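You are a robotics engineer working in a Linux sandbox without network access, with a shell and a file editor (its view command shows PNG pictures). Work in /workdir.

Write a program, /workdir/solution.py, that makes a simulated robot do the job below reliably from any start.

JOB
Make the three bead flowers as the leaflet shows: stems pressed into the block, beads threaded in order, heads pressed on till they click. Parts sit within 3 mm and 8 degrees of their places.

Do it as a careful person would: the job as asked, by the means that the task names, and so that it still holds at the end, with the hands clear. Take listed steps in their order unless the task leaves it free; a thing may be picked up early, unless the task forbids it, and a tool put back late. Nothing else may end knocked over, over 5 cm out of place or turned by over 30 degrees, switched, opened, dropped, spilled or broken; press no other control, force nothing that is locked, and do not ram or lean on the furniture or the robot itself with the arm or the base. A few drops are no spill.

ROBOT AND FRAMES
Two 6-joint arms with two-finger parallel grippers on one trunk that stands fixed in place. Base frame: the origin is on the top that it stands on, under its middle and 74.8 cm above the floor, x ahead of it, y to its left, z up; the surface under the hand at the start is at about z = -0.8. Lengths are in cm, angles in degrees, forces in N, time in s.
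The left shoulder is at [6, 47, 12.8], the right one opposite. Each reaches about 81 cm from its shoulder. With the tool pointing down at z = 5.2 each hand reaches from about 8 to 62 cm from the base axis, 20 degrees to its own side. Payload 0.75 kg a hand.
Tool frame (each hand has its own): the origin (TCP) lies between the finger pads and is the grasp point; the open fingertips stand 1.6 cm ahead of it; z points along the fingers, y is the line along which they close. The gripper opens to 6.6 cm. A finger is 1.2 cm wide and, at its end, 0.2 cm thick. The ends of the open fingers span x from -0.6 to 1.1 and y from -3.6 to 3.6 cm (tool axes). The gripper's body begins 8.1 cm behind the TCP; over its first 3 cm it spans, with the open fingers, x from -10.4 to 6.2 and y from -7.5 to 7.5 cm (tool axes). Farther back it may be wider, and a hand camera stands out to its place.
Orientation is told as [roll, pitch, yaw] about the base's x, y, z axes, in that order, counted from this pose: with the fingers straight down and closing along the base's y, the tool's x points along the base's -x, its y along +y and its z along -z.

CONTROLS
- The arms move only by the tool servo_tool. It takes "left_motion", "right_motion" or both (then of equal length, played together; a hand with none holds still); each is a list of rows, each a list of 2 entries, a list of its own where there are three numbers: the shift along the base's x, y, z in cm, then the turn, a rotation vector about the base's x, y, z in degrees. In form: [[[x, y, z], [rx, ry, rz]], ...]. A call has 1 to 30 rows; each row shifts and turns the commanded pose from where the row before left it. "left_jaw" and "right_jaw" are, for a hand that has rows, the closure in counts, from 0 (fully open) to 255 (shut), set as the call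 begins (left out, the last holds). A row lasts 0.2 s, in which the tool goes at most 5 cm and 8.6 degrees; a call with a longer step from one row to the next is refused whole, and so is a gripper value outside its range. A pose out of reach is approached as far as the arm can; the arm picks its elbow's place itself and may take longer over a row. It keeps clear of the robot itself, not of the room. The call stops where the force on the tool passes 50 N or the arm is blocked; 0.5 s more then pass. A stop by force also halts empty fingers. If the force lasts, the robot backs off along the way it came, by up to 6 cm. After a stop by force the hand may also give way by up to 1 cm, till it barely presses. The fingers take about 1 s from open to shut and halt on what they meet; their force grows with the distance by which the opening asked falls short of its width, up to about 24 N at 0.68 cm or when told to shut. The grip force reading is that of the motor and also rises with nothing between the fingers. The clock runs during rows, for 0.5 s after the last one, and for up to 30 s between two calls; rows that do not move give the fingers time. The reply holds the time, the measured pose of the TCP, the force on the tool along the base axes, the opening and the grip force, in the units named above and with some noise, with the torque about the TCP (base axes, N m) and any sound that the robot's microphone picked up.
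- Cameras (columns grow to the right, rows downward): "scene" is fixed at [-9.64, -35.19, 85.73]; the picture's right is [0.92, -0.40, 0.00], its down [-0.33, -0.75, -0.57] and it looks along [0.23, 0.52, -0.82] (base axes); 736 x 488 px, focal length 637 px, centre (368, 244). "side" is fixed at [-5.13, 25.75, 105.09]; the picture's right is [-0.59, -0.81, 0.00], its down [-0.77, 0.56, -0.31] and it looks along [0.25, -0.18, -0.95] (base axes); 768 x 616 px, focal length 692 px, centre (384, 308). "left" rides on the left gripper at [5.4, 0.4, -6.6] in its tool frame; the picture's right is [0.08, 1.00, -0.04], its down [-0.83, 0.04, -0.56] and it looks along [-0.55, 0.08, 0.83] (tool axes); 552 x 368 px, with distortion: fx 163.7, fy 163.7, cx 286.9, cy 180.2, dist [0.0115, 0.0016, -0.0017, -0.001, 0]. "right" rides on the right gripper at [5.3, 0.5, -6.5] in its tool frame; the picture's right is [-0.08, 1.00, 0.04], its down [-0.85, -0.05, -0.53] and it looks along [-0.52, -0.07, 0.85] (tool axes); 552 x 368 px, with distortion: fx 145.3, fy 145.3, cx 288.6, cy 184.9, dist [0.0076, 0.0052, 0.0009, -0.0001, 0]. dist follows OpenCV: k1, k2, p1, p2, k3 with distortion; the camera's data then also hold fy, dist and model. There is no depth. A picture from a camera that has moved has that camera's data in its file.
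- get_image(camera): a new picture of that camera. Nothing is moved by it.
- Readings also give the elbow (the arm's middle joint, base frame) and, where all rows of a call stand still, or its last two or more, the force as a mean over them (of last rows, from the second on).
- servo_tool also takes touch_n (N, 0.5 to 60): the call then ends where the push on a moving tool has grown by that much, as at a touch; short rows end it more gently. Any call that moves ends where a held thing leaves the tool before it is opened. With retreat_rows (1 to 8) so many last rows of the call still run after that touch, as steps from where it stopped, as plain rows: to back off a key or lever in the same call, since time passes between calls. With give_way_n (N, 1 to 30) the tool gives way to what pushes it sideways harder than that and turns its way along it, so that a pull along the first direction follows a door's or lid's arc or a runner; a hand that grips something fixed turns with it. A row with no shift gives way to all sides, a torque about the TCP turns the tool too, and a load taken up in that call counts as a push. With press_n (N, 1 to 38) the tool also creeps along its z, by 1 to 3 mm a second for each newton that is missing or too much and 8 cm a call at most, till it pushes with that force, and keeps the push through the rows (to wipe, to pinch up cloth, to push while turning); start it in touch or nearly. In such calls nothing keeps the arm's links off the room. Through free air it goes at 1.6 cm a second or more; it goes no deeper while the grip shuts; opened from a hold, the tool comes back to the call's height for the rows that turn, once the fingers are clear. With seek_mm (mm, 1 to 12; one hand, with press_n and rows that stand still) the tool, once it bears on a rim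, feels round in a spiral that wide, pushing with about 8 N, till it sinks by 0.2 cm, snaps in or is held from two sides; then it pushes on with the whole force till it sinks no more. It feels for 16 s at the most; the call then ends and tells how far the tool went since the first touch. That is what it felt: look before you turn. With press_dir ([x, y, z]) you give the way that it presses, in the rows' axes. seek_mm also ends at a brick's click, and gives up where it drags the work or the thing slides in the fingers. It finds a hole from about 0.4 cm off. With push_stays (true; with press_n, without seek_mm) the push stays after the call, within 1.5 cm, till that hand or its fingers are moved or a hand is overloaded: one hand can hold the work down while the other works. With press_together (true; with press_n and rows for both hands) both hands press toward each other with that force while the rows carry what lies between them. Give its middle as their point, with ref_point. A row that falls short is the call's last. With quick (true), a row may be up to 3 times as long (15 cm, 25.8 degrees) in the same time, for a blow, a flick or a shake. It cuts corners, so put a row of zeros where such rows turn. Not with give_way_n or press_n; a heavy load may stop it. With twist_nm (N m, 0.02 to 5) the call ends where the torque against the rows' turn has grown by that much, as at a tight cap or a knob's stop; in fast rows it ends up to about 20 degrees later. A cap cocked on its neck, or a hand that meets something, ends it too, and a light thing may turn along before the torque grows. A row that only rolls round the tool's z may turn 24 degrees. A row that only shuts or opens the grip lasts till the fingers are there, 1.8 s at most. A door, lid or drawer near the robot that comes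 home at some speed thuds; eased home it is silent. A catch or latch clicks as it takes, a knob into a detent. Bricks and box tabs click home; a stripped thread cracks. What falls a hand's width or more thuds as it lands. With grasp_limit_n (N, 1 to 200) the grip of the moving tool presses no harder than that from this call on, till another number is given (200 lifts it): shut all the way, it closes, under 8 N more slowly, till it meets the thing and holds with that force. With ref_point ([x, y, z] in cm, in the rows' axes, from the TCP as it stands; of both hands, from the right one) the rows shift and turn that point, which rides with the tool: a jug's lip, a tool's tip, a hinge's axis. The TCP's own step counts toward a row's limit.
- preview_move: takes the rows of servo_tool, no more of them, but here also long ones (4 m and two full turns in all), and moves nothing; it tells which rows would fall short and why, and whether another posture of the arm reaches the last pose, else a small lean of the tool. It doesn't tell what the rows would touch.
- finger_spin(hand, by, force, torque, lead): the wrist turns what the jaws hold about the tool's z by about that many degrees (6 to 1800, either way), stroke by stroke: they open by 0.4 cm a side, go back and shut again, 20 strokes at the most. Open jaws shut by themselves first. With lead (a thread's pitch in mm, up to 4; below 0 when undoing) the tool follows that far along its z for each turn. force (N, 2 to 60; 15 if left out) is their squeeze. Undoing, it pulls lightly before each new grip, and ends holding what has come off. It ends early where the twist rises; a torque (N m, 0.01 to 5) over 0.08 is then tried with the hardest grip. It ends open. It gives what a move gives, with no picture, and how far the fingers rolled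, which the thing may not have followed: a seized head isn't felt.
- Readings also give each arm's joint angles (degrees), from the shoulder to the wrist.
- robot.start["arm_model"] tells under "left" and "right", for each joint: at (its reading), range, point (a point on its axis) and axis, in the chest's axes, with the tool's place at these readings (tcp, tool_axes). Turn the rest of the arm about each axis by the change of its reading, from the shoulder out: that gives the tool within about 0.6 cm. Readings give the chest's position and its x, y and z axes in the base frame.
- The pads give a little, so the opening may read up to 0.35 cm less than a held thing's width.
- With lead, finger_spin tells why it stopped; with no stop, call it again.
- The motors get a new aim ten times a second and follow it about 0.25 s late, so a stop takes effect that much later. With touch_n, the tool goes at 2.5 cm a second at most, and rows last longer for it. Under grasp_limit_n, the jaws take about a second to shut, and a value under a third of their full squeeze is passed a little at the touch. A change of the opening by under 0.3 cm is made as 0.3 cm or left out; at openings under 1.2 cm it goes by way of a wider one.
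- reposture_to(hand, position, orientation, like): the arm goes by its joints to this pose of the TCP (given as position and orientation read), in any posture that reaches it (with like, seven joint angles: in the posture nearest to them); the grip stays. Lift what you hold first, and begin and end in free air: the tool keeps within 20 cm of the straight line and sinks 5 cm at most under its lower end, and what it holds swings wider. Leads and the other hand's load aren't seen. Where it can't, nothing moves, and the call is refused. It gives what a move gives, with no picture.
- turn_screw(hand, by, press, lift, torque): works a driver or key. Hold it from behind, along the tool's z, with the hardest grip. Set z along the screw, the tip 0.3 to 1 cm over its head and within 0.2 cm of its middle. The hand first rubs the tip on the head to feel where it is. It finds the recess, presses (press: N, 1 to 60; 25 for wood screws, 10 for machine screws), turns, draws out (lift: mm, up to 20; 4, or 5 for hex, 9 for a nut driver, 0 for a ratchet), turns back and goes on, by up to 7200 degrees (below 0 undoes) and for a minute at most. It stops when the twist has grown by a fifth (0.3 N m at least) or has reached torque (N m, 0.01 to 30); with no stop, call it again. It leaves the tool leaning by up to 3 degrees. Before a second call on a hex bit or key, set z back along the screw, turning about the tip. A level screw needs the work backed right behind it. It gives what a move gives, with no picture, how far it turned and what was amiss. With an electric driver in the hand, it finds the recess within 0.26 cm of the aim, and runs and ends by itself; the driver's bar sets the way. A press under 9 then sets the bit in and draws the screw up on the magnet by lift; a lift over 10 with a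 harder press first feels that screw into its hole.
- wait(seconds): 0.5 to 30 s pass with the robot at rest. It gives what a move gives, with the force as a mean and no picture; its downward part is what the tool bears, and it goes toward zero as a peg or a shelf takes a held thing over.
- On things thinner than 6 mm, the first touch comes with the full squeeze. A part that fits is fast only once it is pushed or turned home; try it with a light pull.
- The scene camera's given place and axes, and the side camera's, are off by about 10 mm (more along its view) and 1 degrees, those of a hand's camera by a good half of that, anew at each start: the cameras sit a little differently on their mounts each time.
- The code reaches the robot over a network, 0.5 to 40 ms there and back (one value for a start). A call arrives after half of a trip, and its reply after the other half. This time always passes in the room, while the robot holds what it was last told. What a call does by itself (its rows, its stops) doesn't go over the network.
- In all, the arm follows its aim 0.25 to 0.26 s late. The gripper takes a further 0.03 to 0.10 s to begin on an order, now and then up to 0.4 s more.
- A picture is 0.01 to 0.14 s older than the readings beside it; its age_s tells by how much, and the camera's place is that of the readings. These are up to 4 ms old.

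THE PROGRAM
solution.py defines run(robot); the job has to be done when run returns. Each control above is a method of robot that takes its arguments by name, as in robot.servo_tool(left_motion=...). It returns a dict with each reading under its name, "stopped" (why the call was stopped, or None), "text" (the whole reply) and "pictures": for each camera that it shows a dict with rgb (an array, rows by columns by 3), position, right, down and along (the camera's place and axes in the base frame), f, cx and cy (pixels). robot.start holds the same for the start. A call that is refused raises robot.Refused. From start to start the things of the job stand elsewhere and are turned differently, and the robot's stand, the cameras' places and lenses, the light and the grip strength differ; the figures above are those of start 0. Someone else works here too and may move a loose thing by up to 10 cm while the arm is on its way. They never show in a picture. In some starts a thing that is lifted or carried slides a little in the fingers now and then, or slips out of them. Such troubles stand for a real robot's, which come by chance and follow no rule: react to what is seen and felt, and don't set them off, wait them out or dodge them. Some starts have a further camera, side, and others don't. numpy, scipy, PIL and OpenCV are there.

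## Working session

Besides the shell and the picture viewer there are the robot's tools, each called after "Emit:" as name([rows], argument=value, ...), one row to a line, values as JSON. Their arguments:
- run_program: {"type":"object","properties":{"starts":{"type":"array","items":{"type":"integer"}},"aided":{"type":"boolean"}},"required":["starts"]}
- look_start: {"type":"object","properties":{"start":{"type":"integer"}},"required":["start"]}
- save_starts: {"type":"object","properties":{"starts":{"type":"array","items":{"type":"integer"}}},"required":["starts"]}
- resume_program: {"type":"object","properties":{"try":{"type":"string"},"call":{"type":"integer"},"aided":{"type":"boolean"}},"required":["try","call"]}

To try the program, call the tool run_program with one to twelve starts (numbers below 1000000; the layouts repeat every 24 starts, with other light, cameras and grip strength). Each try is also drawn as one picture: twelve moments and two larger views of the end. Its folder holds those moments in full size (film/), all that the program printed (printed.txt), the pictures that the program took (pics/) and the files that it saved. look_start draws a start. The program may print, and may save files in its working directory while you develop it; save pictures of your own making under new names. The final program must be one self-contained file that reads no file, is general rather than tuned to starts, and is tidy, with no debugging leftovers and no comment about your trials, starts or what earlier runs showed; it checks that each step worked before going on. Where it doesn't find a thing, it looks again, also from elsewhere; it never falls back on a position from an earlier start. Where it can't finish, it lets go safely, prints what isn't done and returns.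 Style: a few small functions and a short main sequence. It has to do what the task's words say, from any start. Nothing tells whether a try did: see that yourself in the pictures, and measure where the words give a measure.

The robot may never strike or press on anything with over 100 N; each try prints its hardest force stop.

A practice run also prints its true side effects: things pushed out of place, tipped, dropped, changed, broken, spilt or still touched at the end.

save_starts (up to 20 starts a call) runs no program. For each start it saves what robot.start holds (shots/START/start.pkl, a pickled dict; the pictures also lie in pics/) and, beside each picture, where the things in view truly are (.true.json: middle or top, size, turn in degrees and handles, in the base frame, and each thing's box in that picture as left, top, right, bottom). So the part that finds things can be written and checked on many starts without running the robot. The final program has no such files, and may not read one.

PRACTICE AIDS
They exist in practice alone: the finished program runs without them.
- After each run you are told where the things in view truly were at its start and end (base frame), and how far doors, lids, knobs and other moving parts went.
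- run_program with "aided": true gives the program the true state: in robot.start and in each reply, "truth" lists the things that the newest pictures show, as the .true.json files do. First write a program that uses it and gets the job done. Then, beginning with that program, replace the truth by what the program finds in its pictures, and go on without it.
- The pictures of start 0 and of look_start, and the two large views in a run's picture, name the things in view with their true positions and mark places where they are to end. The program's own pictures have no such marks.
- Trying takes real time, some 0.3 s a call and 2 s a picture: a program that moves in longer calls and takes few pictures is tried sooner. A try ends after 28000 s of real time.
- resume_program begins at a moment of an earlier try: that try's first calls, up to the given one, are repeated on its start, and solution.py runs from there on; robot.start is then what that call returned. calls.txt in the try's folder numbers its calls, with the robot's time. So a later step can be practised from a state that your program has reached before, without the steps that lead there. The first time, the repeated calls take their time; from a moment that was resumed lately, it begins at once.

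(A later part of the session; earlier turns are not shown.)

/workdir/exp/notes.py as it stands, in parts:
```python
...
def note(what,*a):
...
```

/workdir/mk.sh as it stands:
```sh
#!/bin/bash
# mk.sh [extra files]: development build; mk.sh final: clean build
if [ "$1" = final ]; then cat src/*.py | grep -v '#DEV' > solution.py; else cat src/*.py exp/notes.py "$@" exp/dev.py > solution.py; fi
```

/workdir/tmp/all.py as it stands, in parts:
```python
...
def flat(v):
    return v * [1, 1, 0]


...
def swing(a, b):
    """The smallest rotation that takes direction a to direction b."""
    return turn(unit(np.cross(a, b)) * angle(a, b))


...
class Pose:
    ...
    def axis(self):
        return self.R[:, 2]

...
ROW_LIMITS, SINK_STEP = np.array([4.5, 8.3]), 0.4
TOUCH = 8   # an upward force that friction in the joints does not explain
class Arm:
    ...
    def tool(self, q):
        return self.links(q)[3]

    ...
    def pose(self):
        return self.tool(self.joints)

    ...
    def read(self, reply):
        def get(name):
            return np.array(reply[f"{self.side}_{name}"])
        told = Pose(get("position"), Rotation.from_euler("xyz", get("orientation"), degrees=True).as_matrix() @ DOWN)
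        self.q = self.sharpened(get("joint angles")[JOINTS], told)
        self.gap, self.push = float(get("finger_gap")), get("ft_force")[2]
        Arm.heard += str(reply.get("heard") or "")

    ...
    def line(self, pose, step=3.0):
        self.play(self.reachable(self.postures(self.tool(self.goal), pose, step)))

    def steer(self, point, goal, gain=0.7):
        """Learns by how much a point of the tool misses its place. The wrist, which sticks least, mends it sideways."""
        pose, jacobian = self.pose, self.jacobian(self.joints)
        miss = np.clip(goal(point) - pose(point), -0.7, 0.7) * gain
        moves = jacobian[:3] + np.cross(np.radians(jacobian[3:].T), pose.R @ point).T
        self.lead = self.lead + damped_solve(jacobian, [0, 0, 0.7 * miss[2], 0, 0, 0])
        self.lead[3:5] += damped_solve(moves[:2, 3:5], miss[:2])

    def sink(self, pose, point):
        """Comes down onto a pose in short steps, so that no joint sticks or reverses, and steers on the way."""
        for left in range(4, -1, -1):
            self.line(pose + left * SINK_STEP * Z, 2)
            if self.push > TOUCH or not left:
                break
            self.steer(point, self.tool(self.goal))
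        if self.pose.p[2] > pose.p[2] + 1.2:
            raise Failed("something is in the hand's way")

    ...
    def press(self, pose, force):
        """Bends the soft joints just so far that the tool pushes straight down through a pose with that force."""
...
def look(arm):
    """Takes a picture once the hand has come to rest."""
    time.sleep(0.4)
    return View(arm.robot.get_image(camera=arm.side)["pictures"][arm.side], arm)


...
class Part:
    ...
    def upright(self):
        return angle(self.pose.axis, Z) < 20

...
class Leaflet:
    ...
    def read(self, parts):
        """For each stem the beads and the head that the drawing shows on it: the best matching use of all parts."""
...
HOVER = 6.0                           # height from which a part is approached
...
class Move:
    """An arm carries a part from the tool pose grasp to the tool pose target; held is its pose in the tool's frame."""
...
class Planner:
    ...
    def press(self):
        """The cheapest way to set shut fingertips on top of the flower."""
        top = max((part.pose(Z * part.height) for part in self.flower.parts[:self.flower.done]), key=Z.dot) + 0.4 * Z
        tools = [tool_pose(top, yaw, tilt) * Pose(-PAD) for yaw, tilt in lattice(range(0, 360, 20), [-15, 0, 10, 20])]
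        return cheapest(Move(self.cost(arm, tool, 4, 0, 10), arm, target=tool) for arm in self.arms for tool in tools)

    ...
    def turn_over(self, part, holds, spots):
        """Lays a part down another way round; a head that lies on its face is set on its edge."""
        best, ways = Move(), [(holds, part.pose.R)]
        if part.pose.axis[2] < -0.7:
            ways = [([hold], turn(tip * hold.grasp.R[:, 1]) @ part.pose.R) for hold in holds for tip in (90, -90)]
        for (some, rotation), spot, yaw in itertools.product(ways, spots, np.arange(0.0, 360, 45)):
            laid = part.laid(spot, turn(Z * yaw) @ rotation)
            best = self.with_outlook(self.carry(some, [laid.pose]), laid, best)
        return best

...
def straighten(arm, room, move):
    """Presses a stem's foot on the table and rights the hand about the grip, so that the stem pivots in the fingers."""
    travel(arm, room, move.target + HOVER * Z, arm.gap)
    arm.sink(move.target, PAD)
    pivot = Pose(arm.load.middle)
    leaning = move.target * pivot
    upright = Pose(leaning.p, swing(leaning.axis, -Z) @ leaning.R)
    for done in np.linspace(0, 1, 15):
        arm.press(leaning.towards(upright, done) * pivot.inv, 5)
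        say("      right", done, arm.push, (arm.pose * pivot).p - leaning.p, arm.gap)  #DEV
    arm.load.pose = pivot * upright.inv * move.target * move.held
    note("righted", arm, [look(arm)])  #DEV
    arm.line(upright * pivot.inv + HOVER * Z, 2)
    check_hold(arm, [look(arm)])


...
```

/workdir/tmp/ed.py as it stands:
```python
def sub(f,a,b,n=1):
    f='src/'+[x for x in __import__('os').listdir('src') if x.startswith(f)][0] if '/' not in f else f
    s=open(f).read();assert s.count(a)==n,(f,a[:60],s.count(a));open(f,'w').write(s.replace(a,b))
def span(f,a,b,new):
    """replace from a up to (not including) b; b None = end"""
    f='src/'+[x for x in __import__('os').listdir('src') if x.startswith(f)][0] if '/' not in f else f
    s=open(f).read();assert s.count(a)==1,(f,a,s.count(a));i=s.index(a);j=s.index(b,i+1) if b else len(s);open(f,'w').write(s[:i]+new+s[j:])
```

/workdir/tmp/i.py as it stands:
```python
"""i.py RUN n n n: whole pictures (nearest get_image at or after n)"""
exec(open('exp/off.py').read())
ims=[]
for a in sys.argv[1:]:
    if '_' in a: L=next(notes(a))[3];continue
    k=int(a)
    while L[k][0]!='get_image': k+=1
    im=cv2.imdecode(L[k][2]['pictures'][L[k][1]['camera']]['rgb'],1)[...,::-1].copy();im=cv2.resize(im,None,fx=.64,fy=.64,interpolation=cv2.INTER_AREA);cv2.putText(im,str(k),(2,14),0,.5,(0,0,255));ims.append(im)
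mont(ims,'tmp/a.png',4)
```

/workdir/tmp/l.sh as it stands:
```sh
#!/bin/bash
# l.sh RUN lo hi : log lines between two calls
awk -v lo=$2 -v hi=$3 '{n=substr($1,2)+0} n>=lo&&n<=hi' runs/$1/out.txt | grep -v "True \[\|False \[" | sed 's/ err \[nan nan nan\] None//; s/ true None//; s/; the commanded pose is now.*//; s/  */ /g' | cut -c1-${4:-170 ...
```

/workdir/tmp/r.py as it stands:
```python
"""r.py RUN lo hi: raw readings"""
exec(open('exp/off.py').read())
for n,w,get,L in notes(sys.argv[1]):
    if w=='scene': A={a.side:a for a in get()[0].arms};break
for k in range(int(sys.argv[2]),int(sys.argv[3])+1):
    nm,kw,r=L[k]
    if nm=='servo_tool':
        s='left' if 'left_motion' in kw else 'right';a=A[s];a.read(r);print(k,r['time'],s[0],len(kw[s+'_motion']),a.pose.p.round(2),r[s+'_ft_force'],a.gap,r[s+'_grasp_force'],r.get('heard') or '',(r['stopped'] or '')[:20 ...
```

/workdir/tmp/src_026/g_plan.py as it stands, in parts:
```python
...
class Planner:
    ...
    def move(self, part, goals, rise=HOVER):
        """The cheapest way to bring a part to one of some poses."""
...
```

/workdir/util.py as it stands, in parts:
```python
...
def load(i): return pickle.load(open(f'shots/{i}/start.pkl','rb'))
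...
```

```bash
cd /workdir && export OMP_NUM_THREADS=1 OPENBLAS_NUM_THREADS=1; cat > tmp/e1.py <<'EOF'
exec(open('tmp/ed.py').read())
sub('a_','''        """Comes down onto a pose in short steps, so that no joint sticks or reverses, and steers on the way."""
        for left in range(4, -1, -1):
            self.line(pose + left * SINK_STEP * Z, 2)
            if self.push > TOUCH or not left:
                break
            self.steer(point, self.tool(self.goal))
''','''        """Comes down onto a pose in short steps, so that no joint sticks or reverses. A touch ends it and is eased."""
        for left in range(4, -1, -1):
            self.line(pose + left * SINK_STEP * Z, 2)
            if self.push > TOUCH:
                self.press(pose, 2)
                break
            if left:
                self.steer(point, self.tool(self.goal))
''')
sub('h_','''    arm.load.pose = pivot * upright.inv * move.target * move.held
    note("righted", arm, [look(arm)])  #DEV
    arm.line(upright * pivot.inv + HOVER * Z, 2)
''','''    sunk = (upright + Z * (arm.pose(pivot.p) - upright.p)) * pivot.inv
    arm.load.pose = sunk.inv * move.target * move.held
    note("righted", arm, [look(arm)])  #DEV
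    arm.line(sunk + HOVER * Z, 2)
''')
sub('g_','''        """Lays a part down another way round; a head that lies on its face is set on its edge."""
        best, ways = Move(), [(holds, part.pose.R)]
        if part.pose.axis[2] < -0.7:
''','''        """Lays a part down another way round. A stem is laid flat; a head that lies on its face is set on its edge."""
        best, ways = Move(), [(holds, part.pose.R)]
        if part.sort == "stem":
            ways = [(holds, swing(part.pose.axis, flat(part.pose.axis)) @ part.pose.R)]
        elif part.pose.axis[2] < -0.7:
''')
EOF
python tmp/e1.py; ./mk.sh; time python tmp/plan3.py 0 24 2 | tail -15
```

```text
0 0 21s redh[23.0, 13.0] l12 l13 l3
2 2 19s redh[42.0, -6.0] r12 r13 l3
4 4 14s 
6 6 18s 
8 8 21s redh[21.0, 39.0] l12 l12 l3
10 10 15s 
12 12 20s redh[18.0, 18.0] l11 l13 l3
14 14 15s 
16 16 13s 
18 18 12s 
20 20 12s 
22 22 16s 
real	3m17.685s
user	3m17.429s
sys	0m0.168s
```

Emit:
run_program(starts=[156,157,158,159,160,161,162,163,164,165,166,167])

```text
start 156: the program ran to its end; ended at 990 s after 1013 calls; force stops 0; side effects: none; picture: runs/038_start156/film.png
truly, at the start (base frame, cm): flower block middle [29.4, 23.2, 0.8], turned -97.0 degrees; round bead middle [32.6, 3.7, 0.2], turned 27.0 degrees; disc bead middle [38.0, 1.7, -0.3], turned 87.0 degrees; round bead middle [15.8, 0.5, 0.2], turned 30.0 degrees; cube bead middle [15.4, 10.4, 0.2], turned 0.0 degrees; round bead middle [24.9, 39.1, 0.2], turned 148.0 degrees; barrel bead middle [42.8, 21.9, 0.5], turned 86.0 degrees; disc bead middle [37.2, 37.3, -0.3], turned -170.0 degrees; round bead middle [45.1, 4.5, 0.2], turned 119.0 degrees; barrel bead middle [40.1, 19.2, 0.5], turned 46.0 degrees; round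 bead middle [31.4, 40.8, 0.2], turned 109.0 degrees; cube bead middle [28.3, 56.0, 0.2], turned -60.0 degrees; round bead middle [15.9, 24.5, 0.2], turned -17.0 degrees; short stem middle [41.7, 53.8, 4.5], turned 163.0 degrees; forget-me-not head middle [49.4, -7.1, 0.6], turned -40.0 degrees; long stem middle [53.4, 58.2, 7.0], turned -69.0 degrees
truly, at the end (base frame, cm): flower block middle [29.8, 23.4, 0.8], turned -97.0 degrees; round bead middle [29.0, 16.0, 10.7], turned 26.0 degrees; disc bead middle [29.8, 23.3, 10.2], turned 107.0 degrees; round bead middle [29.0, 15.9, 6.4], turned 71.0 degrees; cube bead middle [28.9, 15.9, 8.5], turned 35.0 degrees; round bead middle [30.7, 30.8, 3.6], turned 106.0 degrees; barrel bead middle [29.8, 23.3, 8.2], turned 80.0 degrees; disc bead middle [30.6, 30.7, 5.3], turned 81.0 degrees; round bead middle [29.8, 23.3, 12.0], turned 73.0 degrees; barrel bead middle [28.9, 15.9, 3.9], turned -19.0 degrees; round bead middle [30.6, 30.7, 7.1], turned 108.0 degrees; cube bead middle [29.7, 23.3, 3.6], turned -151.0 degrees; round bead middle [29.8, 23.4, 5.7], turned 3.0 degrees; forget-me-not head middle [30.7, 30.7, 10.1], turned -8.0 degrees; long stem middle [29.8, 23.4, 7.4], turned -126.0 degrees; tulip head middle [29.8, 23.4, 15.8], turned -47.0 degrees

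start 157: the program ran to its end; ended at 894 s after 909 calls; force stops 0; side effects: none; picture: runs/038_start157/film.png
truly, at the start (base frame, cm): flower block middle [21.4, 24.1, 0.6], turned 174.0 degrees; round bead middle [19.2, 42.9, 0.1], turned -39.0 degrees; disc bead middle [42.5, 15.6, -0.4], turned -68.0 degrees; round bead middle [36.9, 34.9, 0.1], turned 109.0 degrees; cube bead middle [14.8, -0.7, 0.0], turned 121.0 degrees; round bead middle [21.2, 9.1, 0.1], turned 67.0 degrees; barrel bead middle [28.5, 9.5, 0.3], turned -89.0 degrees; disc bead middle [19.2, 35.5, -0.4], turned 165.0 degrees; round bead middle [20.7, 5.2, 0.1], turned 19.0 degrees; barrel bead middle [22.9, 52.6, 0.3], turned 165.0 degrees; round bead middle [24.2, 40.6, 0.1], turned 57.0 degrees; cube bead middle [23.0, -6.0, 0.0], turned 49.0 degrees; round bead middle [35.5, 5.6, 0.1], turned -65.0 degrees; short stem middle [40.0, 49.2, 4.1], turned -99.0 degrees; forget-me-not head middle [27.7, 32.2, 0.5], turned -92.0 degrees; long stem middle [45.4, 50.9, 6.4], turned -72.0 degrees
truly, at the end (base frame, cm): flower block middle [21.0, 24.2, 0.6], turned 174.0 degrees; round bead middle [21.0, 24.3, 5.2], turned -126.0 degrees; disc bead middle [27.8, 23.6, 4.8], turned 33.0 degrees; round bead middle [27.9, 23.6, 6.4], turned 115.0 degrees; cube bead middle [14.1, 24.9, 7.8], turned 103.0 degrees; round bead middle [27.8, 23.6, 3.2], turned 106.0 degrees; barrel bead middle [21.0, 24.3, 7.5], turned -73.0 degrees; disc bead middle [20.9, 24.2, 9.4], turned 105.0 degrees; round bead middle [21.0, 24.3, 11.0], turned 45.0 degrees; barrel bead middle [14.2, 24.9, 3.5], turned 104.0 degrees; round bead middle [14.1, 24.9, 5.8], turned 56.0 degrees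; cube bead middle [21.0, 24.2, 3.2], turned 54.0 degrees; round bead middle [14.1, 25.0, 9.8], turned -67.0 degrees; short stem middle [27.8, 23.6, 4.5], turned -141.0 degrees; forget-me-not head middle [27.8, 23.6, 9.2], turned 160.0 degrees; long stem middle [21.0, 24.2, 6.8], turned -133.0 degrees

start 158: the program ran to its end; ended at 929 s after 966 calls; force stops 0; side effects: none; picture: runs/038_start158/film.png
truly, at the start (base frame, cm): flower block middle [32.9, 12.5, 1.1], turned -93.0 degrees; round bead middle [53.3, 56.2, 0.6], turned 54.0 degrees; disc bead middle [21.2, 13.5, 0.1], turned -142.0 degrees; round bead middle [9.9, -7.2, 0.6], turned -121.0 degrees; cube bead middle [42.3, 4.3, 0.5], turned 42.0 degrees; round bead middle [18.6, 50.2, 0.6], turned 73.0 degrees; barrel bead middle [21.1, 25.3, 0.8], turned 53.0 degrees; disc bead middle [40.3, 16.8, 0.1], turned 24.0 degrees; round bead middle [13.1, -13.0, 0.6], turned 66.0 degrees; barrel bead middle [52.6, -17.4, 0.8], turned 37.0 degrees; round bead middle [50.4, 40.8, 0.6], turned -47.0 degrees; cube bead middle [23.2, 1.5, 0.5], turned -28.0 degrees; round bead middle [43.1, -13.9, 0.6], turned -140.0 degrees; short stem middle [29.4, 40.8, 4.6], turned -111.0 degrees; forget-me-not head middle [41.5, 9.8, 1.0], turned 7.0 degrees; long stem middle [40.9, 40.3, 6.8], turned -92.0 degrees
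truly, at the end (base frame, cm): flower block middle [33.1, 11.9, 1.1], turned -91.0 degrees; round bead middle [33.1, 11.9, 5.7], turned 105.0 degrees; disc bead middle [33.1, 11.8, 9.8], turned -139.0 degrees; round bead middle [32.9, 5.0, 6.3], turned -95.0 degrees; cube bead middle [33.0, 11.9, 3.7], turned 31.0 degrees; round bead middle [32.9, 5.0, 10.3], turned -101.0 degrees; barrel bead middle [33.0, 11.9, 8.0], turned 52.0 degrees; disc bead middle [33.2, 18.7, 5.3], turned -65.0 degrees; round bead middle [33.1, 11.8, 11.4], turned 114.0 degrees; barrel bead middle [32.9, 5.0, 4.0], turned 84.0 degrees; round bead middle [33.2, 18.7, 6.9], turned -85.0 degrees; cube bead middle [32.9, 5.0, 8.3], turned -57.0 degrees; round bead middle [33.2, 18.7, 3.7], turned -119.0 degrees; short stem middle [33.2, 18.7, 5.0], turned -129.0 degrees; forget-me-not head middle [33.2, 18.7, 9.7], turned -75.0 degrees; long stem middle [33.1, 11.9, 7.2], turned -131.0 degrees

start 159: the program ran to its end; ended at 1286 s after 1133 calls; force stops 0; side effects: none; picture: runs/038_start159/film.png
truly, at the start (base frame, cm): flower block middle [27.4, 7.5, 0.8], turned -114.0 degrees; round bead middle [34.7, -5.7, 0.3], turned -65.0 degrees; disc bead middle [25.2, 27.4, -0.2], turned -105.0 degrees; round bead middle [19.8, -14.2, 0.3], turned 25.0 degrees; cube bead middle [35.1, 24.0, 0.2], turned 4.0 degrees; round bead middle [41.6, -0.7, 0.3], turned 29.0 degrees; barrel bead middle [14.9, 29.0, 0.5], turned 90.0 degrees; disc bead middle [41.3, 13.3, -0.2], turned 76.0 degrees; round bead middle [43.8, 20.2, 0.3], turned -93.0 degrees; barrel bead middle [29.9, 40.9, 0.5], turned -24.0 degrees; round bead middle [17.2, 18.5, 0.3], turned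 -104.0 degrees; cube bead middle [36.0, 55.5, 0.2], turned 29.0 degrees; round bead middle [36.3, 4.3, 0.3], turned -37.0 degrees; short stem middle [44.4, 46.8, 4.4], turned 31.0 degrees; forget-me-not head middle [35.4, 31.5, 0.7], turned -50.0 degrees; long stem middle [55.1, 40.6, 6.8], turned -120.0 degrees
truly, at the end (base frame, cm): flower block middle [27.3, 7.7, 0.8], turned -113.0 degrees; round bead middle [27.2, 7.7, 5.5], turned -62.0 degrees; disc bead middle [27.3, 7.7, 9.9], turned -135.0 degrees; round bead middle [24.5, 1.1, 6.2], turned -34.0 degrees; cube bead middle [24.4, 1.1, 8.2], turned 24.0 degrees; round bead middle [24.4, 1.1, 10.3], turned 36.0 degrees; barrel bead middle [27.3, 7.7, 7.9], turned 91.0 degrees; disc bead middle [30.1, 14.2, 5.2], turned 48.0 degrees; round bead middle [27.2, 7.7, 11.5], turned -115.0 degrees; barrel bead middle [24.5, 1.2, 3.8], turned -93.0 degrees; round bead middle [30.2, 14.2, 6.8], turned -73.0 degrees; cube bead middle [27.3, 7.6, 3.5], turned 64.0 degrees; round bead middle [30.1, 14.2, 3.5], turned 169.0 degrees; short stem middle [30.1, 14.2, 4.8], turned -13.0 degrees; forget-me-not head middle [30.1, 14.2, 9.7], turned -107.0 degrees; long stem middle [27.3, 7.7, 7.2], turned -160.0 degrees

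start 160: the program ran to its end; ended at 495 s after 373 calls; force stops 0; side effects: none; picture: runs/038_start160/film.png
truly, at the start (base frame, cm): flower block middle [32.7, 27.2, 0.8], turned -93.0 degrees; round bead middle [29.2, 4.9, 0.2], turned 74.0 degrees; disc bead middle [41.8, 23.1, -0.2], turned -103.0 degrees; round bead middle [12.4, 23.9, 0.2], turned 12.0 degrees; cube bead middle [20.2, -0.1, 0.2], turned 63.0 degrees; round bead middle [39.7, 8.8, 0.2], turned -139.0 degrees; barrel bead middle [23.3, 11.5, 0.5], turned 86.0 degrees; disc bead middle [36.9, 47.2, -0.2], turned 46.0 degrees; round bead middle [44.4, 18.7, 0.2], turned 71.0 degrees; barrel bead middle [23.9, 17.6, 0.5], turned 109.0 degrees; round bead middle [42.2, 37.1, 0.2], turned -90.0 degrees; cube bead middle [30.6, -3.6, 0.2], turned 99.0 degrees; round bead middle [22.3, 22.3, 0.2], turned 151.0 degrees; short stem middle [22.1, 59.8, 4.6], turned 115.0 degrees; forget-me-not head middle [24.2, 51.1, 0.7], turned 11.0 degrees; long stem middle [34.4, 56.8, 7.1], turned -103.0 degrees
truly, at the end (base frame, cm): flower block middle [32.6, 28.8, 0.8], turned -93.0 degrees; round bead middle [29.2, 4.9, 0.2], turned 74.0 degrees; disc bead middle [41.8, 23.1, -0.2], turned -103.0 degrees; round bead middle [12.4, 23.9, 0.2], turned 12.0 degrees; cube bead middle [20.2, -0.1, 0.2], turned 63.0 degrees; round bead middle [39.7, 8.8, 0.2], turned -139.0 degrees; barrel bead middle [23.3, 11.5, 0.5], turned 86.0 degrees; disc bead middle [36.9, 47.2, -0.2], turned 46.0 degrees; round bead middle [44.4, 18.7, 0.2], turned 71.0 degrees; barrel bead middle [23.9, 17.6, 0.5], turned 109.0 degrees; round bead middle [42.2, 37.1, 0.2], turned -90.0 degrees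; cube bead middle [30.6, -3.6, 0.2], turned 99.0 degrees; round bead middle [22.3, 22.3, 0.2], turned 151.0 degrees; short stem middle [33.0, 36.3, 5.1], turned 79.0 degrees; forget-me-not head middle [24.2, 51.1, 0.7], turned 11.0 degrees; long stem middle [34.6, 56.9, 7.1], turned -103.0 degrees

start 161: the program ran to its end; ended at 944 s after 949 calls; force stops 0; side effects: none; picture: runs/038_start161/film.png
truly, at the start (base frame, cm): flower block middle [34.3, 22.7, 1.1], turned 89.0 degrees; round bead middle [23.6, 30.9, 0.6], turned 108.0 degrees; disc bead middle [31.3, -6.3, 0.1], turned 61.0 degrees; round bead middle [26.7, 20.7, 0.6], turned -96.0 degrees; cube bead middle [43.2, 2.3, 0.5], turned -94.0 degrees; round bead middle [38.9, 2.0, 0.6], turned 124.0 degrees; barrel bead middle [27.6, 3.7, 0.8], turned 132.0 degrees; disc bead middle [41.6, 45.7, 0.1], turned -83.0 degrees; round bead middle [15.2, -4.1, 0.6], turned 177.0 degrees; barrel bead middle [19.9, 33.2, 0.8], turned -157.0 degrees; round bead middle [26.0, 43.7, 0.6], turned 56.0 degrees; cube bead middle [19.5, 17.3, 0.5], turned 2.0 degrees; round bead middle [27.3, 49.4, 0.6], turned 138.0 degrees; short stem middle [38.5, 55.8, 4.8], turned -123.0 degrees; forget-me-not head middle [31.3, 64.4, 1.0], turned 85.0 degrees; long stem middle [44.9, 56.1, 7.2], turned -86.0 degrees
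truly, at the end (base frame, cm): flower block middle [34.4, 22.6, 1.1], turned 90.0 degrees; round bead middle [34.4, 15.2, 3.9], turned 105.0 degrees; disc bead middle [34.3, 22.6, 10.4], turned 61.0 degrees; round bead middle [34.4, 29.8, 6.6], turned -107.0 degrees; cube bead middle [34.4, 22.5, 3.8], turned -58.0 degrees; round bead middle [34.4, 29.8, 10.8], turned 104.0 degrees; barrel bead middle [34.3, 22.6, 8.4], turned -177.0 degrees; disc bead middle [34.4, 15.3, 5.6], turned -148.0 degrees; round bead middle [34.3, 22.5, 12.1], turned -156.0 degrees; barrel bead middle [34.4, 29.9, 4.2], turned -107.0 degrees; round bead middle [34.4, 15.3, 7.3], turned -32.0 degrees; cube bead middle [34.3, 29.8, 8.7], turned 43.0 degrees; round bead middle [34.3, 22.5, 6.0], turned 34.0 degrees; short stem middle [34.4, 15.3, 5.2], turned -163.0 degrees; forget-me-not head middle [34.4, 15.3, 10.2], turned 116.0 degrees; long stem middle [34.4, 22.6, 7.6], turned -146.0 degrees

start 162: the program ran to its end; ended at 895 s after 901 calls; force stops 0; side effects: none; picture: runs/038_start162/film.png
truly, at the start (base frame, cm): flower block middle [27.7, 14.8, 1.2], turned -92.0 degrees; round bead middle [34.9, 9.4, 0.6], turned -101.0 degrees; disc bead middle [29.4, -5.7, 0.1], turned 49.0 degrees; round bead middle [27.4, 39.3, 0.6], turned -88.0 degrees; cube bead middle [24.7, 33.3, 0.6], turned 142.0 degrees; round bead middle [41.5, 9.5, 0.6], turned 42.0 degrees; barrel bead middle [37.9, 17.7, 0.9], turned 95.0 degrees; disc bead middle [11.9, -11.2, 0.1], turned 156.0 degrees; round bead middle [11.7, 21.3, 0.6], turned -98.0 degrees; barrel bead middle [35.4, -1.4, 0.9], turned -42.0 degrees; round bead middle [20.4, 29.4, 0.6], turned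 -62.0 degrees; cube bead middle [34.4, 34.5, 0.6], turned 120.0 degrees; round bead middle [40.2, 5.1, 0.6], turned 52.0 degrees; short stem middle [37.1, 49.4, 5.0], turned 4.0 degrees; forget-me-not head middle [12.6, 2.7, 1.1], turned 50.0 degrees; long stem middle [49.5, 45.1, 7.5], turned -109.0 degrees
truly, at the end (base frame, cm): flower block middle [27.9, 14.6, 1.2], turned -92.0 degrees; round bead middle [28.2, 22.0, 4.1], turned 161.0 degrees; disc bead middle [28.2, 22.1, 5.8], turned 77.0 degrees; round bead middle [28.2, 22.1, 7.6], turned -146.0 degrees; cube bead middle [27.6, 7.1, 9.1], turned 117.0 degrees; round bead middle [27.9, 14.6, 6.2], turned 50.0 degrees; barrel bead middle [27.9, 14.5, 8.7], turned 112.0 degrees; disc bead middle [27.9, 14.5, 10.8], turned -165.0 degrees; round bead middle [27.9, 14.5, 12.6], turned -72.0 degrees; barrel bead middle [27.6, 7.1, 4.3], turned -27.0 degrees; round bead middle [27.6, 7.0, 6.9], turned -108.0 degrees; cube bead middle [28.0, 14.6, 4.0], turned 122.0 degrees; round bead middle [27.6, 7.0, 11.3], turned 76.0 degrees; short stem middle [28.2, 22.1, 5.5], turned -8.0 degrees; forget-me-not head middle [28.2, 22.1, 10.6], turned 37.0 degrees; long stem middle [27.9, 14.6, 8.0], turned -168.0 degrees

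start 163: the program ran to its end; ended at 1022 s after 1061 calls; force stops 0; side effects: none; picture: runs/038_start163/film.png
truly, at the start (base frame, cm): flower block middle [21.0, 21.1, 0.8], turned 177.0 degrees; round bead middle [23.3, -2.2, 0.2], turned 131.0 degrees; disc bead middle [46.1, 12.3, -0.3], turned 83.0 degrees; round bead middle [19.8, 4.3, 0.2], turned 152.0 degrees; cube bead middle [59.8, 31.8, 0.1], turned 81.0 degrees; round bead middle [42.6, 24.0, 0.2], turned -96.0 degrees; barrel bead middle [54.7, 44.8, 0.5], turned -117.0 degrees; disc bead middle [31.1, 43.3, -0.3], turned 61.0 degrees; round bead middle [36.0, -19.0, 0.2], turned 33.0 degrees; barrel bead middle [37.6, 11.4, 0.5], turned 79.0 degrees; round bead middle [67.3, 26.0, 0.2], turned 21.0 degrees; cube bead middle [30.6, -2.0, 0.1], turned 66.0 degrees; round bead middle [40.6, 0.6, 0.2], turned 97.0 degrees; short stem middle [39.7, 34.7, 4.6], turned -180.0 degrees; forget-me-not head middle [45.7, 3.6, 0.6], turned 144.0 degrees; long stem middle [52.4, 31.1, 7.1], turned -105.0 degrees
truly, at the end (base frame, cm): flower block middle [21.0, 21.3, 0.8], turned 177.0 degrees; round bead middle [20.9, 21.4, 5.8], turned 173.0 degrees; disc bead middle [20.9, 21.3, 10.4], turned 88.0 degrees; round bead middle [28.5, 21.0, 7.2], turned 136.0 degrees; cube bead middle [13.4, 21.6, 8.7], turned -84.0 degrees; round bead middle [28.5, 21.0, 3.6], turned -104.0 degrees; barrel bead middle [20.9, 21.4, 8.3], turned -136.0 degrees; disc bead middle [28.5, 21.0, 5.4], turned 30.0 degrees; round bead middle [21.0, 21.3, 12.2], turned 88.0 degrees; barrel bead middle [13.4, 21.7, 3.9], turned -6.0 degrees; round bead middle [13.5, 21.7, 6.4], turned 161.0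 degrees; cube bead middle [20.9, 21.3, 3.6], turned 37.0 degrees; round bead middle [13.4, 21.7, 10.9], turned -156.0 degrees; short stem middle [28.5, 21.0, 5.0], turned 141.0 degrees; forget-me-not head middle [28.5, 21.0, 10.2], turned 167.0 degrees; long stem middle [21.0, 21.3, 7.5], turned -161.0 degrees

start 164: the program ran to its end; ended at 855 s after 896 calls; force stops 0; side effects: none; picture: runs/038_start164/film.png
truly, at the start (base frame, cm): flower block middle [37.1, 8.3, 1.1], turned -89.0 degrees; round bead middle [30.1, 48.0, 0.5], turned 63.0 degrees; disc bead middle [44.2, 26.4, 0.0], turned 15.0 degrees; round bead middle [10.3, 33.3, 0.5], turned -152.0 degrees; cube bead middle [15.9, 7.2, 0.4], turned -42.0 degrees; round bead middle [34.3, 25.0, 0.5], turned 177.0 degrees; barrel bead middle [8.5, -2.1, 0.8], turned 155.0 degrees; disc bead middle [31.9, 40.8, 0.0], turned -179.0 degrees; round bead middle [46.8, 8.3, 0.5], turned -66.0 degrees; barrel bead middle [38.7, 26.8, 0.8], turned -3.0 degrees; round bead middle [44.7, -12.0, 0.5], turned 59.0 degrees; cube bead middle [27.9, 11.4, 0.4], turned -150.0 degrees; round bead middle [21.0, 3.0, 0.5], turned -72.0 degrees; short stem middle [45.1, 34.8, 4.7], turned 42.0 degrees; forget-me-not head middle [50.9, 16.7, 0.9], turned 178.0 degrees; long stem middle [51.4, 34.3, 7.0], turned -94.0 degrees
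truly, at the end (base frame, cm): flower block middle [37.1, 8.1, 1.1], turned -90.0 degrees; round bead middle [37.2, 15.2, 3.8], turned 110.0 degrees; disc bead middle [37.2, 8.1, 10.2], turned 48.0 degrees; round bead middle [37.1, 15.2, 7.1], turned -52.0 degrees; cube bead middle [37.2, 0.9, 8.5], turned -55.0 degrees; round bead middle [37.2, 8.1, 5.8], turned 177.0 degrees; barrel bead middle [37.1, 8.1, 8.2], turned -109.0 degrees; disc bead middle [37.1, 15.3, 5.4], turned 148.0 degrees; round bead middle [37.2, 8.1, 11.8], turned -79.0 degrees; barrel bead middle [37.1, 0.9, 4.0], turned -66.0 degrees; round bead middle [37.1, 0.9, 6.4], turned 92.0 degrees; cube bead middle [37.2, 8.1, 3.7], turned -144.0 degrees; round bead middle [37.1, 0.9, 10.6], turned -45.0 degrees; forget-me-not head middle [37.1, 15.2, 10.0], turned 148.0 degrees; long stem middle [37.1, 8.1, 7.5], turned -115.0 degrees; tulip head middle [37.1, 8.1, 15.6], turned -100.0 degrees

start 165: the program ran to its end; ended at 876 s after 917 calls; force stops 0; side effects: none; picture: runs/038_start165/film.png
truly, at the start (base frame, cm): flower block middle [37.5, 19.9, 1.0], turned -88.0 degrees; round bead middle [31.0, 33.3, 0.4], turned -102.0 degrees; disc bead middle [46.0, 5.1, 0.0], turned 102.0 degrees; round bead middle [15.8, 21.7, 0.4], turned 76.0 degrees; cube bead middle [15.5, 3.4, 0.4], turned 108.0 degrees; round bead middle [27.9, 10.7, 0.4], turned 115.0 degrees; barrel bead middle [28.2, 25.8, 0.7], turned -166.0 degrees; disc bead middle [17.3, 26.7, 0.0], turned 46.0 degrees; round bead middle [20.8, 38.7, 0.4], turned -118.0 degrees; barrel bead middle [25.2, 14.5, 0.7], turned -62.0 degrees; round bead middle [12.3, 25.1, 0.4], turned -166.0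 degrees; cube bead middle [37.9, -2.2, 0.4], turned -56.0 degrees; round bead middle [45.7, 28.1, 0.4], turned -112.0 degrees; short stem middle [43.9, 46.9, 4.6], turned 31.0 degrees; forget-me-not head middle [33.4, 46.6, 0.8], turned 67.0 degrees; long stem middle [55.9, 43.9, 6.9], turned -104.0 degrees
truly, at the end (base frame, cm): flower block middle [37.5, 19.9, 1.0], turned -89.0 degrees; round bead middle [37.4, 27.1, 3.7], turned -131.0 degrees; disc bead middle [37.4, 27.0, 5.4], turned 130.0 degrees; round bead middle [37.4, 27.1, 7.0], turned 119.0 degrees; cube bead middle [37.6, 12.8, 8.4], turned 124.0 degrees; round bead middle [37.7, 12.9, 10.5], turned -168.0 degrees; barrel bead middle [37.5, 19.9, 8.1], turned 106.0 degrees; disc bead middle [37.5, 19.9, 10.1], turned 74.0 degrees; round bead middle [37.6, 20.0, 11.7], turned -179.0 degrees; barrel bead middle [37.6, 12.8, 3.9], turned -45.0 degrees; round bead middle [37.7, 12.8, 6.3], turned -88.0 degrees; cube bead middle [37.5, 19.9, 3.6], turned -34.0 degrees; round bead middle [37.5, 19.9, 5.7], turned -92.0 degrees; short stem middle [37.4, 27.1, 5.0], turned 3.0 degrees; forget-me-not head middle [37.4, 27.1, 9.9], turned -5.0 degrees; long stem middle [37.5, 19.9, 7.4], turned -146.0 degrees

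start 166: the program ran to its end; ended at 955 s after 958 calls; force stops 0; side effects: none; picture: runs/038_start166/film.png
truly, at the start (base frame, cm): flower block middle [28.3, 26.2, 1.6], turned -85.0 degrees; round bead middle [10.7, 32.8, 1.0], turned -6.0 degrees; disc bead middle [6.7, 24.1, 0.6], turned -140.0 degrees; round bead middle [31.7, -0.1, 1.0], turned 7.0 degrees; cube bead middle [17.4, 1.0, 1.0], turned -65.0 degrees; round bead middle [12.3, 18.2, 1.0], turned 89.0 degrees; barrel bead middle [18.1, 8.2, 1.3], turned 154.0 degrees; disc bead middle [29.5, 42.9, 0.6], turned -101.0 degrees; round bead middle [29.2, 11.7, 1.0], turned -53.0 degrees; barrel bead middle [4.6, 30.8, 1.3], turned -178.0 degrees; round bead middle [37.0, 28.3, 1.0], turned -74.0 degrees; cube bead middle [15.7, 29.4, 1.0], turned -140.0 degrees; round bead middle [15.8, 37.3, 1.0], turned 30.0 degrees; short stem middle [22.7, 62.0, 5.0], turned 100.0 degrees; forget-me-not head middle [25.8, 49.0, 1.4], turned -114.0 degrees; long stem middle [34.3, 61.1, 7.3], turned -94.0 degrees
truly, at the end (base frame, cm): flower block middle [28.7, 25.8, 1.6], turned -85.0 degrees; round bead middle [28.1, 32.7, 4.2], turned 58.0 degrees; disc bead middle [28.8, 25.8, 10.3], turned -98.0 degrees; round bead middle [29.3, 18.9, 6.7], turned 8.0 degrees; cube bead middle [29.4, 18.9, 8.7], turned -53.0 degrees; round bead middle [28.7, 25.9, 6.1], turned 116.0 degrees; barrel bead middle [28.8, 25.8, 8.4], turned -160.0 degrees; disc bead middle [28.2, 32.7, 5.8], turned -100.0 degrees; round bead middle [28.7, 25.8, 11.9], turned -36.0 degrees; barrel bead middle [29.3, 19.0, 4.4], turned -90.0 degrees; round bead middle [28.1, 32.7, 7.4], turned -66.0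 degrees; cube bead middle [28.7, 25.9, 4.1], turned -134.0 degrees; round bead middle [29.3, 18.9, 10.7], turned 52.0 degrees; short stem middle [28.1, 32.7, 5.4], turned 119.0 degrees; forget-me-not head middle [28.1, 32.7, 10.2], turned -179.0 degrees; long stem middle [28.7, 25.8, 7.7], turned -174.0 degrees

start 167: the program ran to its end; ended at 983 s after 977 calls; force stops 0; side effects: none; picture: runs/038_start167/film.png
truly, at the start (base frame, cm): flower block middle [38.4, 15.2, 1.4], turned -99.0 degrees; round bead middle [28.8, 13.5, 0.8], turned -58.0 degrees; disc bead middle [35.7, 31.7, 0.4], turned 141.0 degrees; round bead middle [19.0, 6.9, 0.8], turned -92.0 degrees; cube bead middle [14.9, 9.5, 0.8], turned -4.0 degrees; round bead middle [29.0, 7.8, 0.8], turned -141.0 degrees; barrel bead middle [56.6, 44.3, 1.1], turned -4.0 degrees; disc bead middle [59.6, 32.3, 0.4], turned 155.0 degrees; round bead middle [25.6, 45.4, 0.8], turned -11.0 degrees; barrel bead middle [30.4, 21.0, 1.1], turned -87.0 degrees; round bead middle [23.5, 36.2, 0.8], turned 114.0 degrees; cube bead middle [28.7, -7.1, 0.8], turned 146.0 degrees; round bead middle [46.6, -15.0, 0.8], turned -51.0 degrees; short stem middle [45.6, 49.6, 4.9], turned 153.0 degrees; forget-me-not head middle [42.5, -6.1, 1.2], turned 127.0 degrees; long stem middle [50.7, 46.9, 7.1], turned -117.0 degrees
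truly, at the end (base frame, cm): flower block middle [38.5, 15.1, 1.4], turned -99.0 degrees; round bead middle [39.7, 22.0, 4.0], turned -21.0 degrees; disc bead middle [39.6, 22.0, 5.6], turned 96.0 degrees; round bead middle [37.4, 8.2, 6.6], turned -72.0 degrees; cube bead middle [37.4, 8.3, 8.6], turned 37.0 degrees; round bead middle [38.5, 15.1, 6.0], turned -152.0 degrees; barrel bead middle [38.5, 15.1, 8.3], turned -27.0 degrees; disc bead middle [38.5, 15.1, 10.2], turned 101.0 degrees; round bead middle [38.5, 15.1, 11.8], turned -16.0 degrees; barrel bead middle [37.3, 8.2, 4.2], turned -138.0 degrees; round bead middle [39.6, 21.9, 7.2], turned 118.0 degrees; cube bead middle [38.5, 15.0, 4.0], turned 134.0 degrees; round bead middle [37.4, 8.3, 10.6], turned -89.0 degrees; short stem middle [39.6, 21.9, 5.3], turned 153.0 degrees; forget-me-not head middle [39.6, 21.9, 10.0], turned 147.0 degrees; long stem middle [38.5, 15.1, 7.6], turned -152.0 degrees
```

```bash
cd /workdir && export OMP_NUM_THREADS=1 OPENBLAS_NUM_THREADS=1; cp -r src tmp/src_038; for d in runs/038_*; do echo "== $d"; grep -v '^\[' $d/printed.txt | cut -c1-200 | head -8; done; sh tmp/l.sh 038_start160 52 420 170 | grep -v "^\[52 \|bead \[\|head \[" | head -90
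```

```text
== runs/038_start156
== runs/038_start157
== runs/038_start158
== runs/038_start159
== runs/038_start160
== runs/038_start161
== runs/038_start162
== runs/038_start163
== runs/038_start164
== runs/038_start165
== runs/038_start166
== runs/038_start167
[60 90s] see 3 moved [-0.06 0.12 0.43] lean 0.76 cert 0.78
[66 96s] grip miss [-0.04 -0.02 0.02] gap 0.52 0.68 push 2.20
[75 105s] hold 3 mid [ 0.01 -0.06 -0.01] turn [-0.7 -0.1 -0. ] cert 0.93
[75 105s] column [ 0.02 -0.01 -0.01] lean [-0. -0.] share 0.93 [0.9 1. ] err
[81 110s] OVER (0, 0) col [-0.01 -0.01] miss [-0.06 -0.1 0.21]
[88 115s] probe -0.15/0 -0.48/0 -0.84/-0 -1.09/0 -1.35/-0 -1.63/-1 -1.93/-1
[89 116s] in [-0.06 -0.07 0.06] push 4.80 gap 0.52
[91 118s] MOVE yellow stem left shift 0.75 PRESS -> [33.48 34.91 11.8 ] 0
[98 124s] column [-0.01 0.01 0. ] lean [-0.1 0. ] share 0.86 [0.9 0.8]
[98 124s] sits 3 moved [-0.01 -0.05 0.13] lean 0.04 cert 0.76
[106 132s] press 6.00 9.40 [-0.15 0.05 0.11]
[107 133s] press 10.00 11.80 [-0.13 0.05 0.1 ]
[108 134s] press 14.00 17.40 [ 0.01 -0. 0.1 ]
[109 134s] press 18.00 19.80 [-0.05 0.07 0.1 ]
[110 135s] press 22.00 21.60 [-0.05 0.02 0.1 ]
[111 136s] !! ['heard: snap']
[111 136s] press 26.00 24.70 [-0.02 0.01 -0.02]
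[113 138s] MOVE orange stem left mount 1.51 [28.76 58.77 11.59] 0 -> [32.73 19.74 12.26] 1
[120 144s] see 3 moved [-0.17 -0.02 -0.05] lean 1.35 cert 0.85
[126 149s] grip miss [-0.14 0.01 0.02] gap 0.50 0.84 push 2.60
[134 158s] hold 3 mid [-0.05 -0.06 -0.02] turn [-1.2 -0.8 0. ] cert 0.96
[134 158s] column [-0.02 -0.01 0.04] lean [0. 0.] share 0.93 [0.9 1. ] err
[140 162s] OVER (0, 0) col [-0.01 -0. ] miss [0.02 0.03 0.31]
[147 168s] probe -0.06/-1 -0.34/-0 -0.69/-1 -0.99/-0 -1.30/-1 -1.58/-0 -1.95/-0
[148 169s] in [-0.02 0.07 -0.08] push 2.00 gap 0.50
[150 171s] MOVE orange stem left shift 0.75 PRESS -> [32.76 19.75 15.6 ] 0
[157 177s] column [-0.37 -0.74 -0.01] lean [-0.2 0.1] share 0.27 [0.3 0.3]
[157 177s] TROUBLE Trouble with the orange stem: the block is no longer where it was
[209 240s] block 0.90
[209 240s] SCENE scale 1.08 table -1.03 missing [] lying ['red head'] [1, 0, 1]
[209 240s] MOVE orange stem left shift 0.81 PRESS -> [32.47 21.25 15.56] 0
[217 250s] column [ 0. -0. -0.01] lean [0. 0.] share 0.89 [1. 0.7]
[217 250s] sits 3 moved [ 0.22 -0.01 -0.16] lean 1.26 cert 0.35
[217 250s] TROUBLE Trouble with the orange stem: the orange stem is not on its flower
[267 309s] block 0.91
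[267 309s] orange stem [29.61 28.38 -0.41] 0.35 0.40 0.37
[267 309s] orange stem [31.71 23.36 -0.92] 0.49 0.35 0.35
[267 309s] orange stem [31. 25.29 -1.27] 1.22 0.32 0.33
[267 309s] orange stem [ 24.58 -18.16 -1.25] 2.94 0.36 0.15
[267 309s] orange stem [28.84 34.14 2.38] 91.02 0.48 0.24
[267 309s] orange stem [ 31.91 -22.71 0.09] 87.22 0.53 0.13
[267 309s] orange stem [-8.38 36.3 -0.54] 74.33 0.55 0.13
[267 309s] orange stem [ 24.1 -11.56 0.23] 90.02 0.38 0.11
[267 309s] orange stem [ 35.04 -22.77 -0.25] 90.87 0.49 0.11
[267 309s] orange stem [-6.56 54.37 -0.43] 72.17 0.56 0.11
[267 309s] SCENE scale 1.08 table -1.03 missing ['orange stem'] lying ['red head'] [1, 0, 0]
[267 309s] TROUBLE Trouble with the orange stem: the orange stem is not in sight
[318 388s] block 0.91
[318 388s] orange stem [29.36 28.16 -0.49] 1.74 0.43 0.33
[318 388s] orange stem [ -3.17 -26.29 -0.53] 0.36 0.35 0.16
[318 388s] orange stem [ 43.71 -32.13 -0.13] 0.25 0.35 0.14
[318 388s] orange stem [-2.62 60.92 0.05] 0.16 0.31 0.14
[318 388s] orange stem [28.79 32.58 2.78] 92.02 0.43 0.16
[318 388s] orange stem [-6.61 36.18 -0.34] 90.36 0.70 0.16
[318 388s] orange stem [ 25.07 -11.5 -0.33] 91.90 0.43 0.13
[318 388s] orange stem [ 28.55 -12.31 0.16] 90.95 0.41 0.12
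[318 388s] orange stem [33.89 38.38 2.23] 88.28 0.34 0.10
[318 388s] orange stem [36.54 49.01 -0.18] 77.49 0.43 0.10
[318 388s] SCENE scale 1.08 table -1.03 missing ['orange stem'] lying ['red head'] [1, 0, 0]
[318 388s] TROUBLE Trouble with the orange stem: the orange stem is not in sight
[371 471s] block 0.92
[371 471s] orange stem [29.05 28.23 -0.6 ] 2.62 0.45 0.33
[371 471s] orange stem [-1.7 59.78 -0.4 ] 0.43 0.33 0.21
[371 471s] orange stem [-3.96 6.62 -0.51] 1.84 0.37 0.15
[371 471s] orange stem [26.49 31.66 3. ] 91.03 0.37 0.23
[371 471s] orange stem [-8.77 65.58 -0.62] 90.16 0.46 0.18
[371 471s] orange stem [ 32.01 -23.15 -0.74] 91.36 0.44 0.14
[371 471s] orange stem [36.95 31.82 2.11] 89.51 0.45 0.11
[371 471s] orange stem [28.15 26.11 2.56] 91.23 0.32 0.11
[371 471s] orange stem [ 16.98 -19.92 -0.6 ] 74.05 0.40 0.11
[371 471s] orange stem [ 69.16 -19.11 -0.7 ] 89.63 0.58 0.11
[371 471s] orange stem [22.92 47.25 -1.14] 72.59 0.34 0.10
[371 471s] SCENE scale 1.08 table -1.03 missing ['orange stem'] lying ['red head'] [1, 0, 0]
[371 471s] TROUBLE Trouble with the orange stem: the orange stem is not in sight
[371 471s] TROUBLE Stopped: the orange stem could not be handled. Not mounted: orange stem, green stem, green bead, orange bead, pink bead, teal bead, pink bead, purple b
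[373 495s] real time 595.96 cpu 96.45
```

```bash
cd /workdir && export OMP_NUM_THREADS=1 OPENBLAS_NUM_THREADS=1; python tmp/r.py 038_start160 140 160; python tmp/r.py 038_start160 208 220; python tmp/i.py 038_start160 140 153 155 157 213 215 217 225; grep -c . runs/038_start160/printed.txt; for d in runs/038_*; do echo "== $d"; grep TROUBLE $d/out.txt | cut -c1-160 | head -8; done
```

```text
141 163.8 l 1 [32.64 19.85 14.6 ] [0.6, -1.2, 1.6] 0.5 24.8  
142 164.5 l 1 [32.59 19.89 14.32] [0.1, -0.1, 1.9] 0.5 25.1  
143 165.2 l 1 [32.59 19.91 13.97] [0.0, -1.6, 1.2] 0.5 25.2  
144 165.9 l 1 [32.54 19.94 13.68] [0.4, -2.6, 1.9] 0.5 25.0  
145 166.6 l 1 [32.55 19.97 13.37] [0.8, -0.9, 1.5] 0.5 24.9  
146 167.3 l 1 [32.58 19.93 13.09] [-0.2, -1.0, 2.2] 0.5 25.1  
147 168.1 l 1 [32.61 19.91 12.72] [-0.1, -0.9, 2.2] 0.5 25.5  
148 168.8 l 1 [32.59 19.93 12.22] [0.2, 0.1, 2.0] 0.5 25.5  
149 170.1 l 3 [32.72 20.08 12.25] [0.6, -0.7, 2.0] 2.31 0.0  
150 171.4 l 4 [32.61 19.88 18.28] [0.2, 0.4, -2.5] 2.31 0.1  
151 172.8 l 1 [32.78 19.87 19.47] [-3.5, 3.9, -3.0] 6.55 0.0  
152 173.9 l 3 [38.85 19.62 19.19] [-4.8, 2.2, -2.6] 6.55 0.0  
154 175.4 l 3 [32.43 16.31 19.29] [4.7, -4.3, 1.1] 6.55 0.1  
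156 176.7 l 2 [32.92 19.68 19.4 ] [3.4, -4.2, 1.2] 6.55 0.0  
158 178.3 l 3 [32.88 19.73 19.39] [3.9, -4.0, 2.0] 6.55 0.0  
159 179.8 l 5 [32.76 19.8  24.98] [-3.3, 2.2, -2.8] 6.55 0.0  
208 239.9 r 8 [ 30.98 -35.63  25.99] [2.7, 2.1, 2.2] 6.59 0.0  
210 243.7 r 4 [ 30.08 -44.84  24.94] [2.7, 0.9, 2.1] 6.59 0.1  
211 246.3 l 10 [32.29 21.38 19.5 ] [-3.1, 3.8, -2.1] 6.55 0.0  
212 247.4 l 3 [37.21 17.3  19.45] [-4.1, 2.8, -2.3] 6.55 0.1  
214 249.0 l 3 [30.08 18.82 19.52] [3.4, -4.1, 2.1] 6.55 0.0  
216 250.3 l 2 [32.32 21.22 19.39] [3.5, -4.5, 0.7] 6.55 0.0  
218 251.9 l 3 [32.32 21.21 19.39] [3.5, -4.1, 2.5] 6.55 0.0  
219 253.4 l 5 [32.15 21.15 25.23] [-2.8, 3.6, -3.0] 6.55 0.2  
0
== runs/038_start156
[238 247s] TROUBLE Trouble with the green stem: the green stem did not click
[1011 988s] TROUBLE The three flowers are made.
== runs/038_start157
[907 890s] TROUBLE The three flowers are made.
== runs/038_start158
[964 926s] TROUBLE The three flowers are made.
== runs/038_start159
[283 292s] TROUBLE Trouble with the green bead: the green bead is no longer where it was
[925 910s] TROUBLE Trouble with the white head: no way to get at the white head
[976 1004s] TROUBLE Trouble with the white head: no free way for the left arm
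[1026 1065s] TROUBLE Trouble with the white head: the white head is not in sight
[1077 1158s] TROUBLE Trouble with the white head: the white head is not in sight
[1131 1282s] TROUBLE Trouble with the white head: no free way for the left arm
[1131 1282s] TROUBLE Stopped: the white head could not be handled. Not mounted: white head, red head.
== runs/038_start160
[157 177s] TROUBLE Trouble with the orange stem: the block is no longer where it was
[217 250s] TROUBLE Trouble with the orange stem: the orange stem is not on its flower
[267 309s] TROUBLE Trouble with the orange stem: the orange stem is not in sight
[318 388s] TROUBLE Trouble with the orange stem: the orange stem is not in sight
[371 471s] TROUBLE Trouble with the orange stem: the orange stem is not in sight
[371 471s] TROUBLE Stopped: the orange stem could not be handled. Not mounted: orange stem, green stem, green bead, orange bead, pink bead, teal bead, pink bead
== runs/038_start161
[947 942s] TROUBLE The three flowers are made.
== runs/038_start162
[899 891s] TROUBLE The three flowers are made.
== runs/038_start163
[1059 1019s] TROUBLE The three flowers are made.
== runs/038_start164
[894 851s] TROUBLE The three flowers are made.
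== runs/038_start165
[915 873s] TROUBLE The three flowers are made.
== runs/038_start166
[274 307s] TROUBLE Trouble with the green bead: the green bead is no longer where it was
[956 953s] TROUBLE The three flowers are made.
== runs/038_start167
[488 480s] TROUBLE Trouble with the green bead: the green bead is no longer where it was
[975 980s] TROUBLE The three flowers are made.
```

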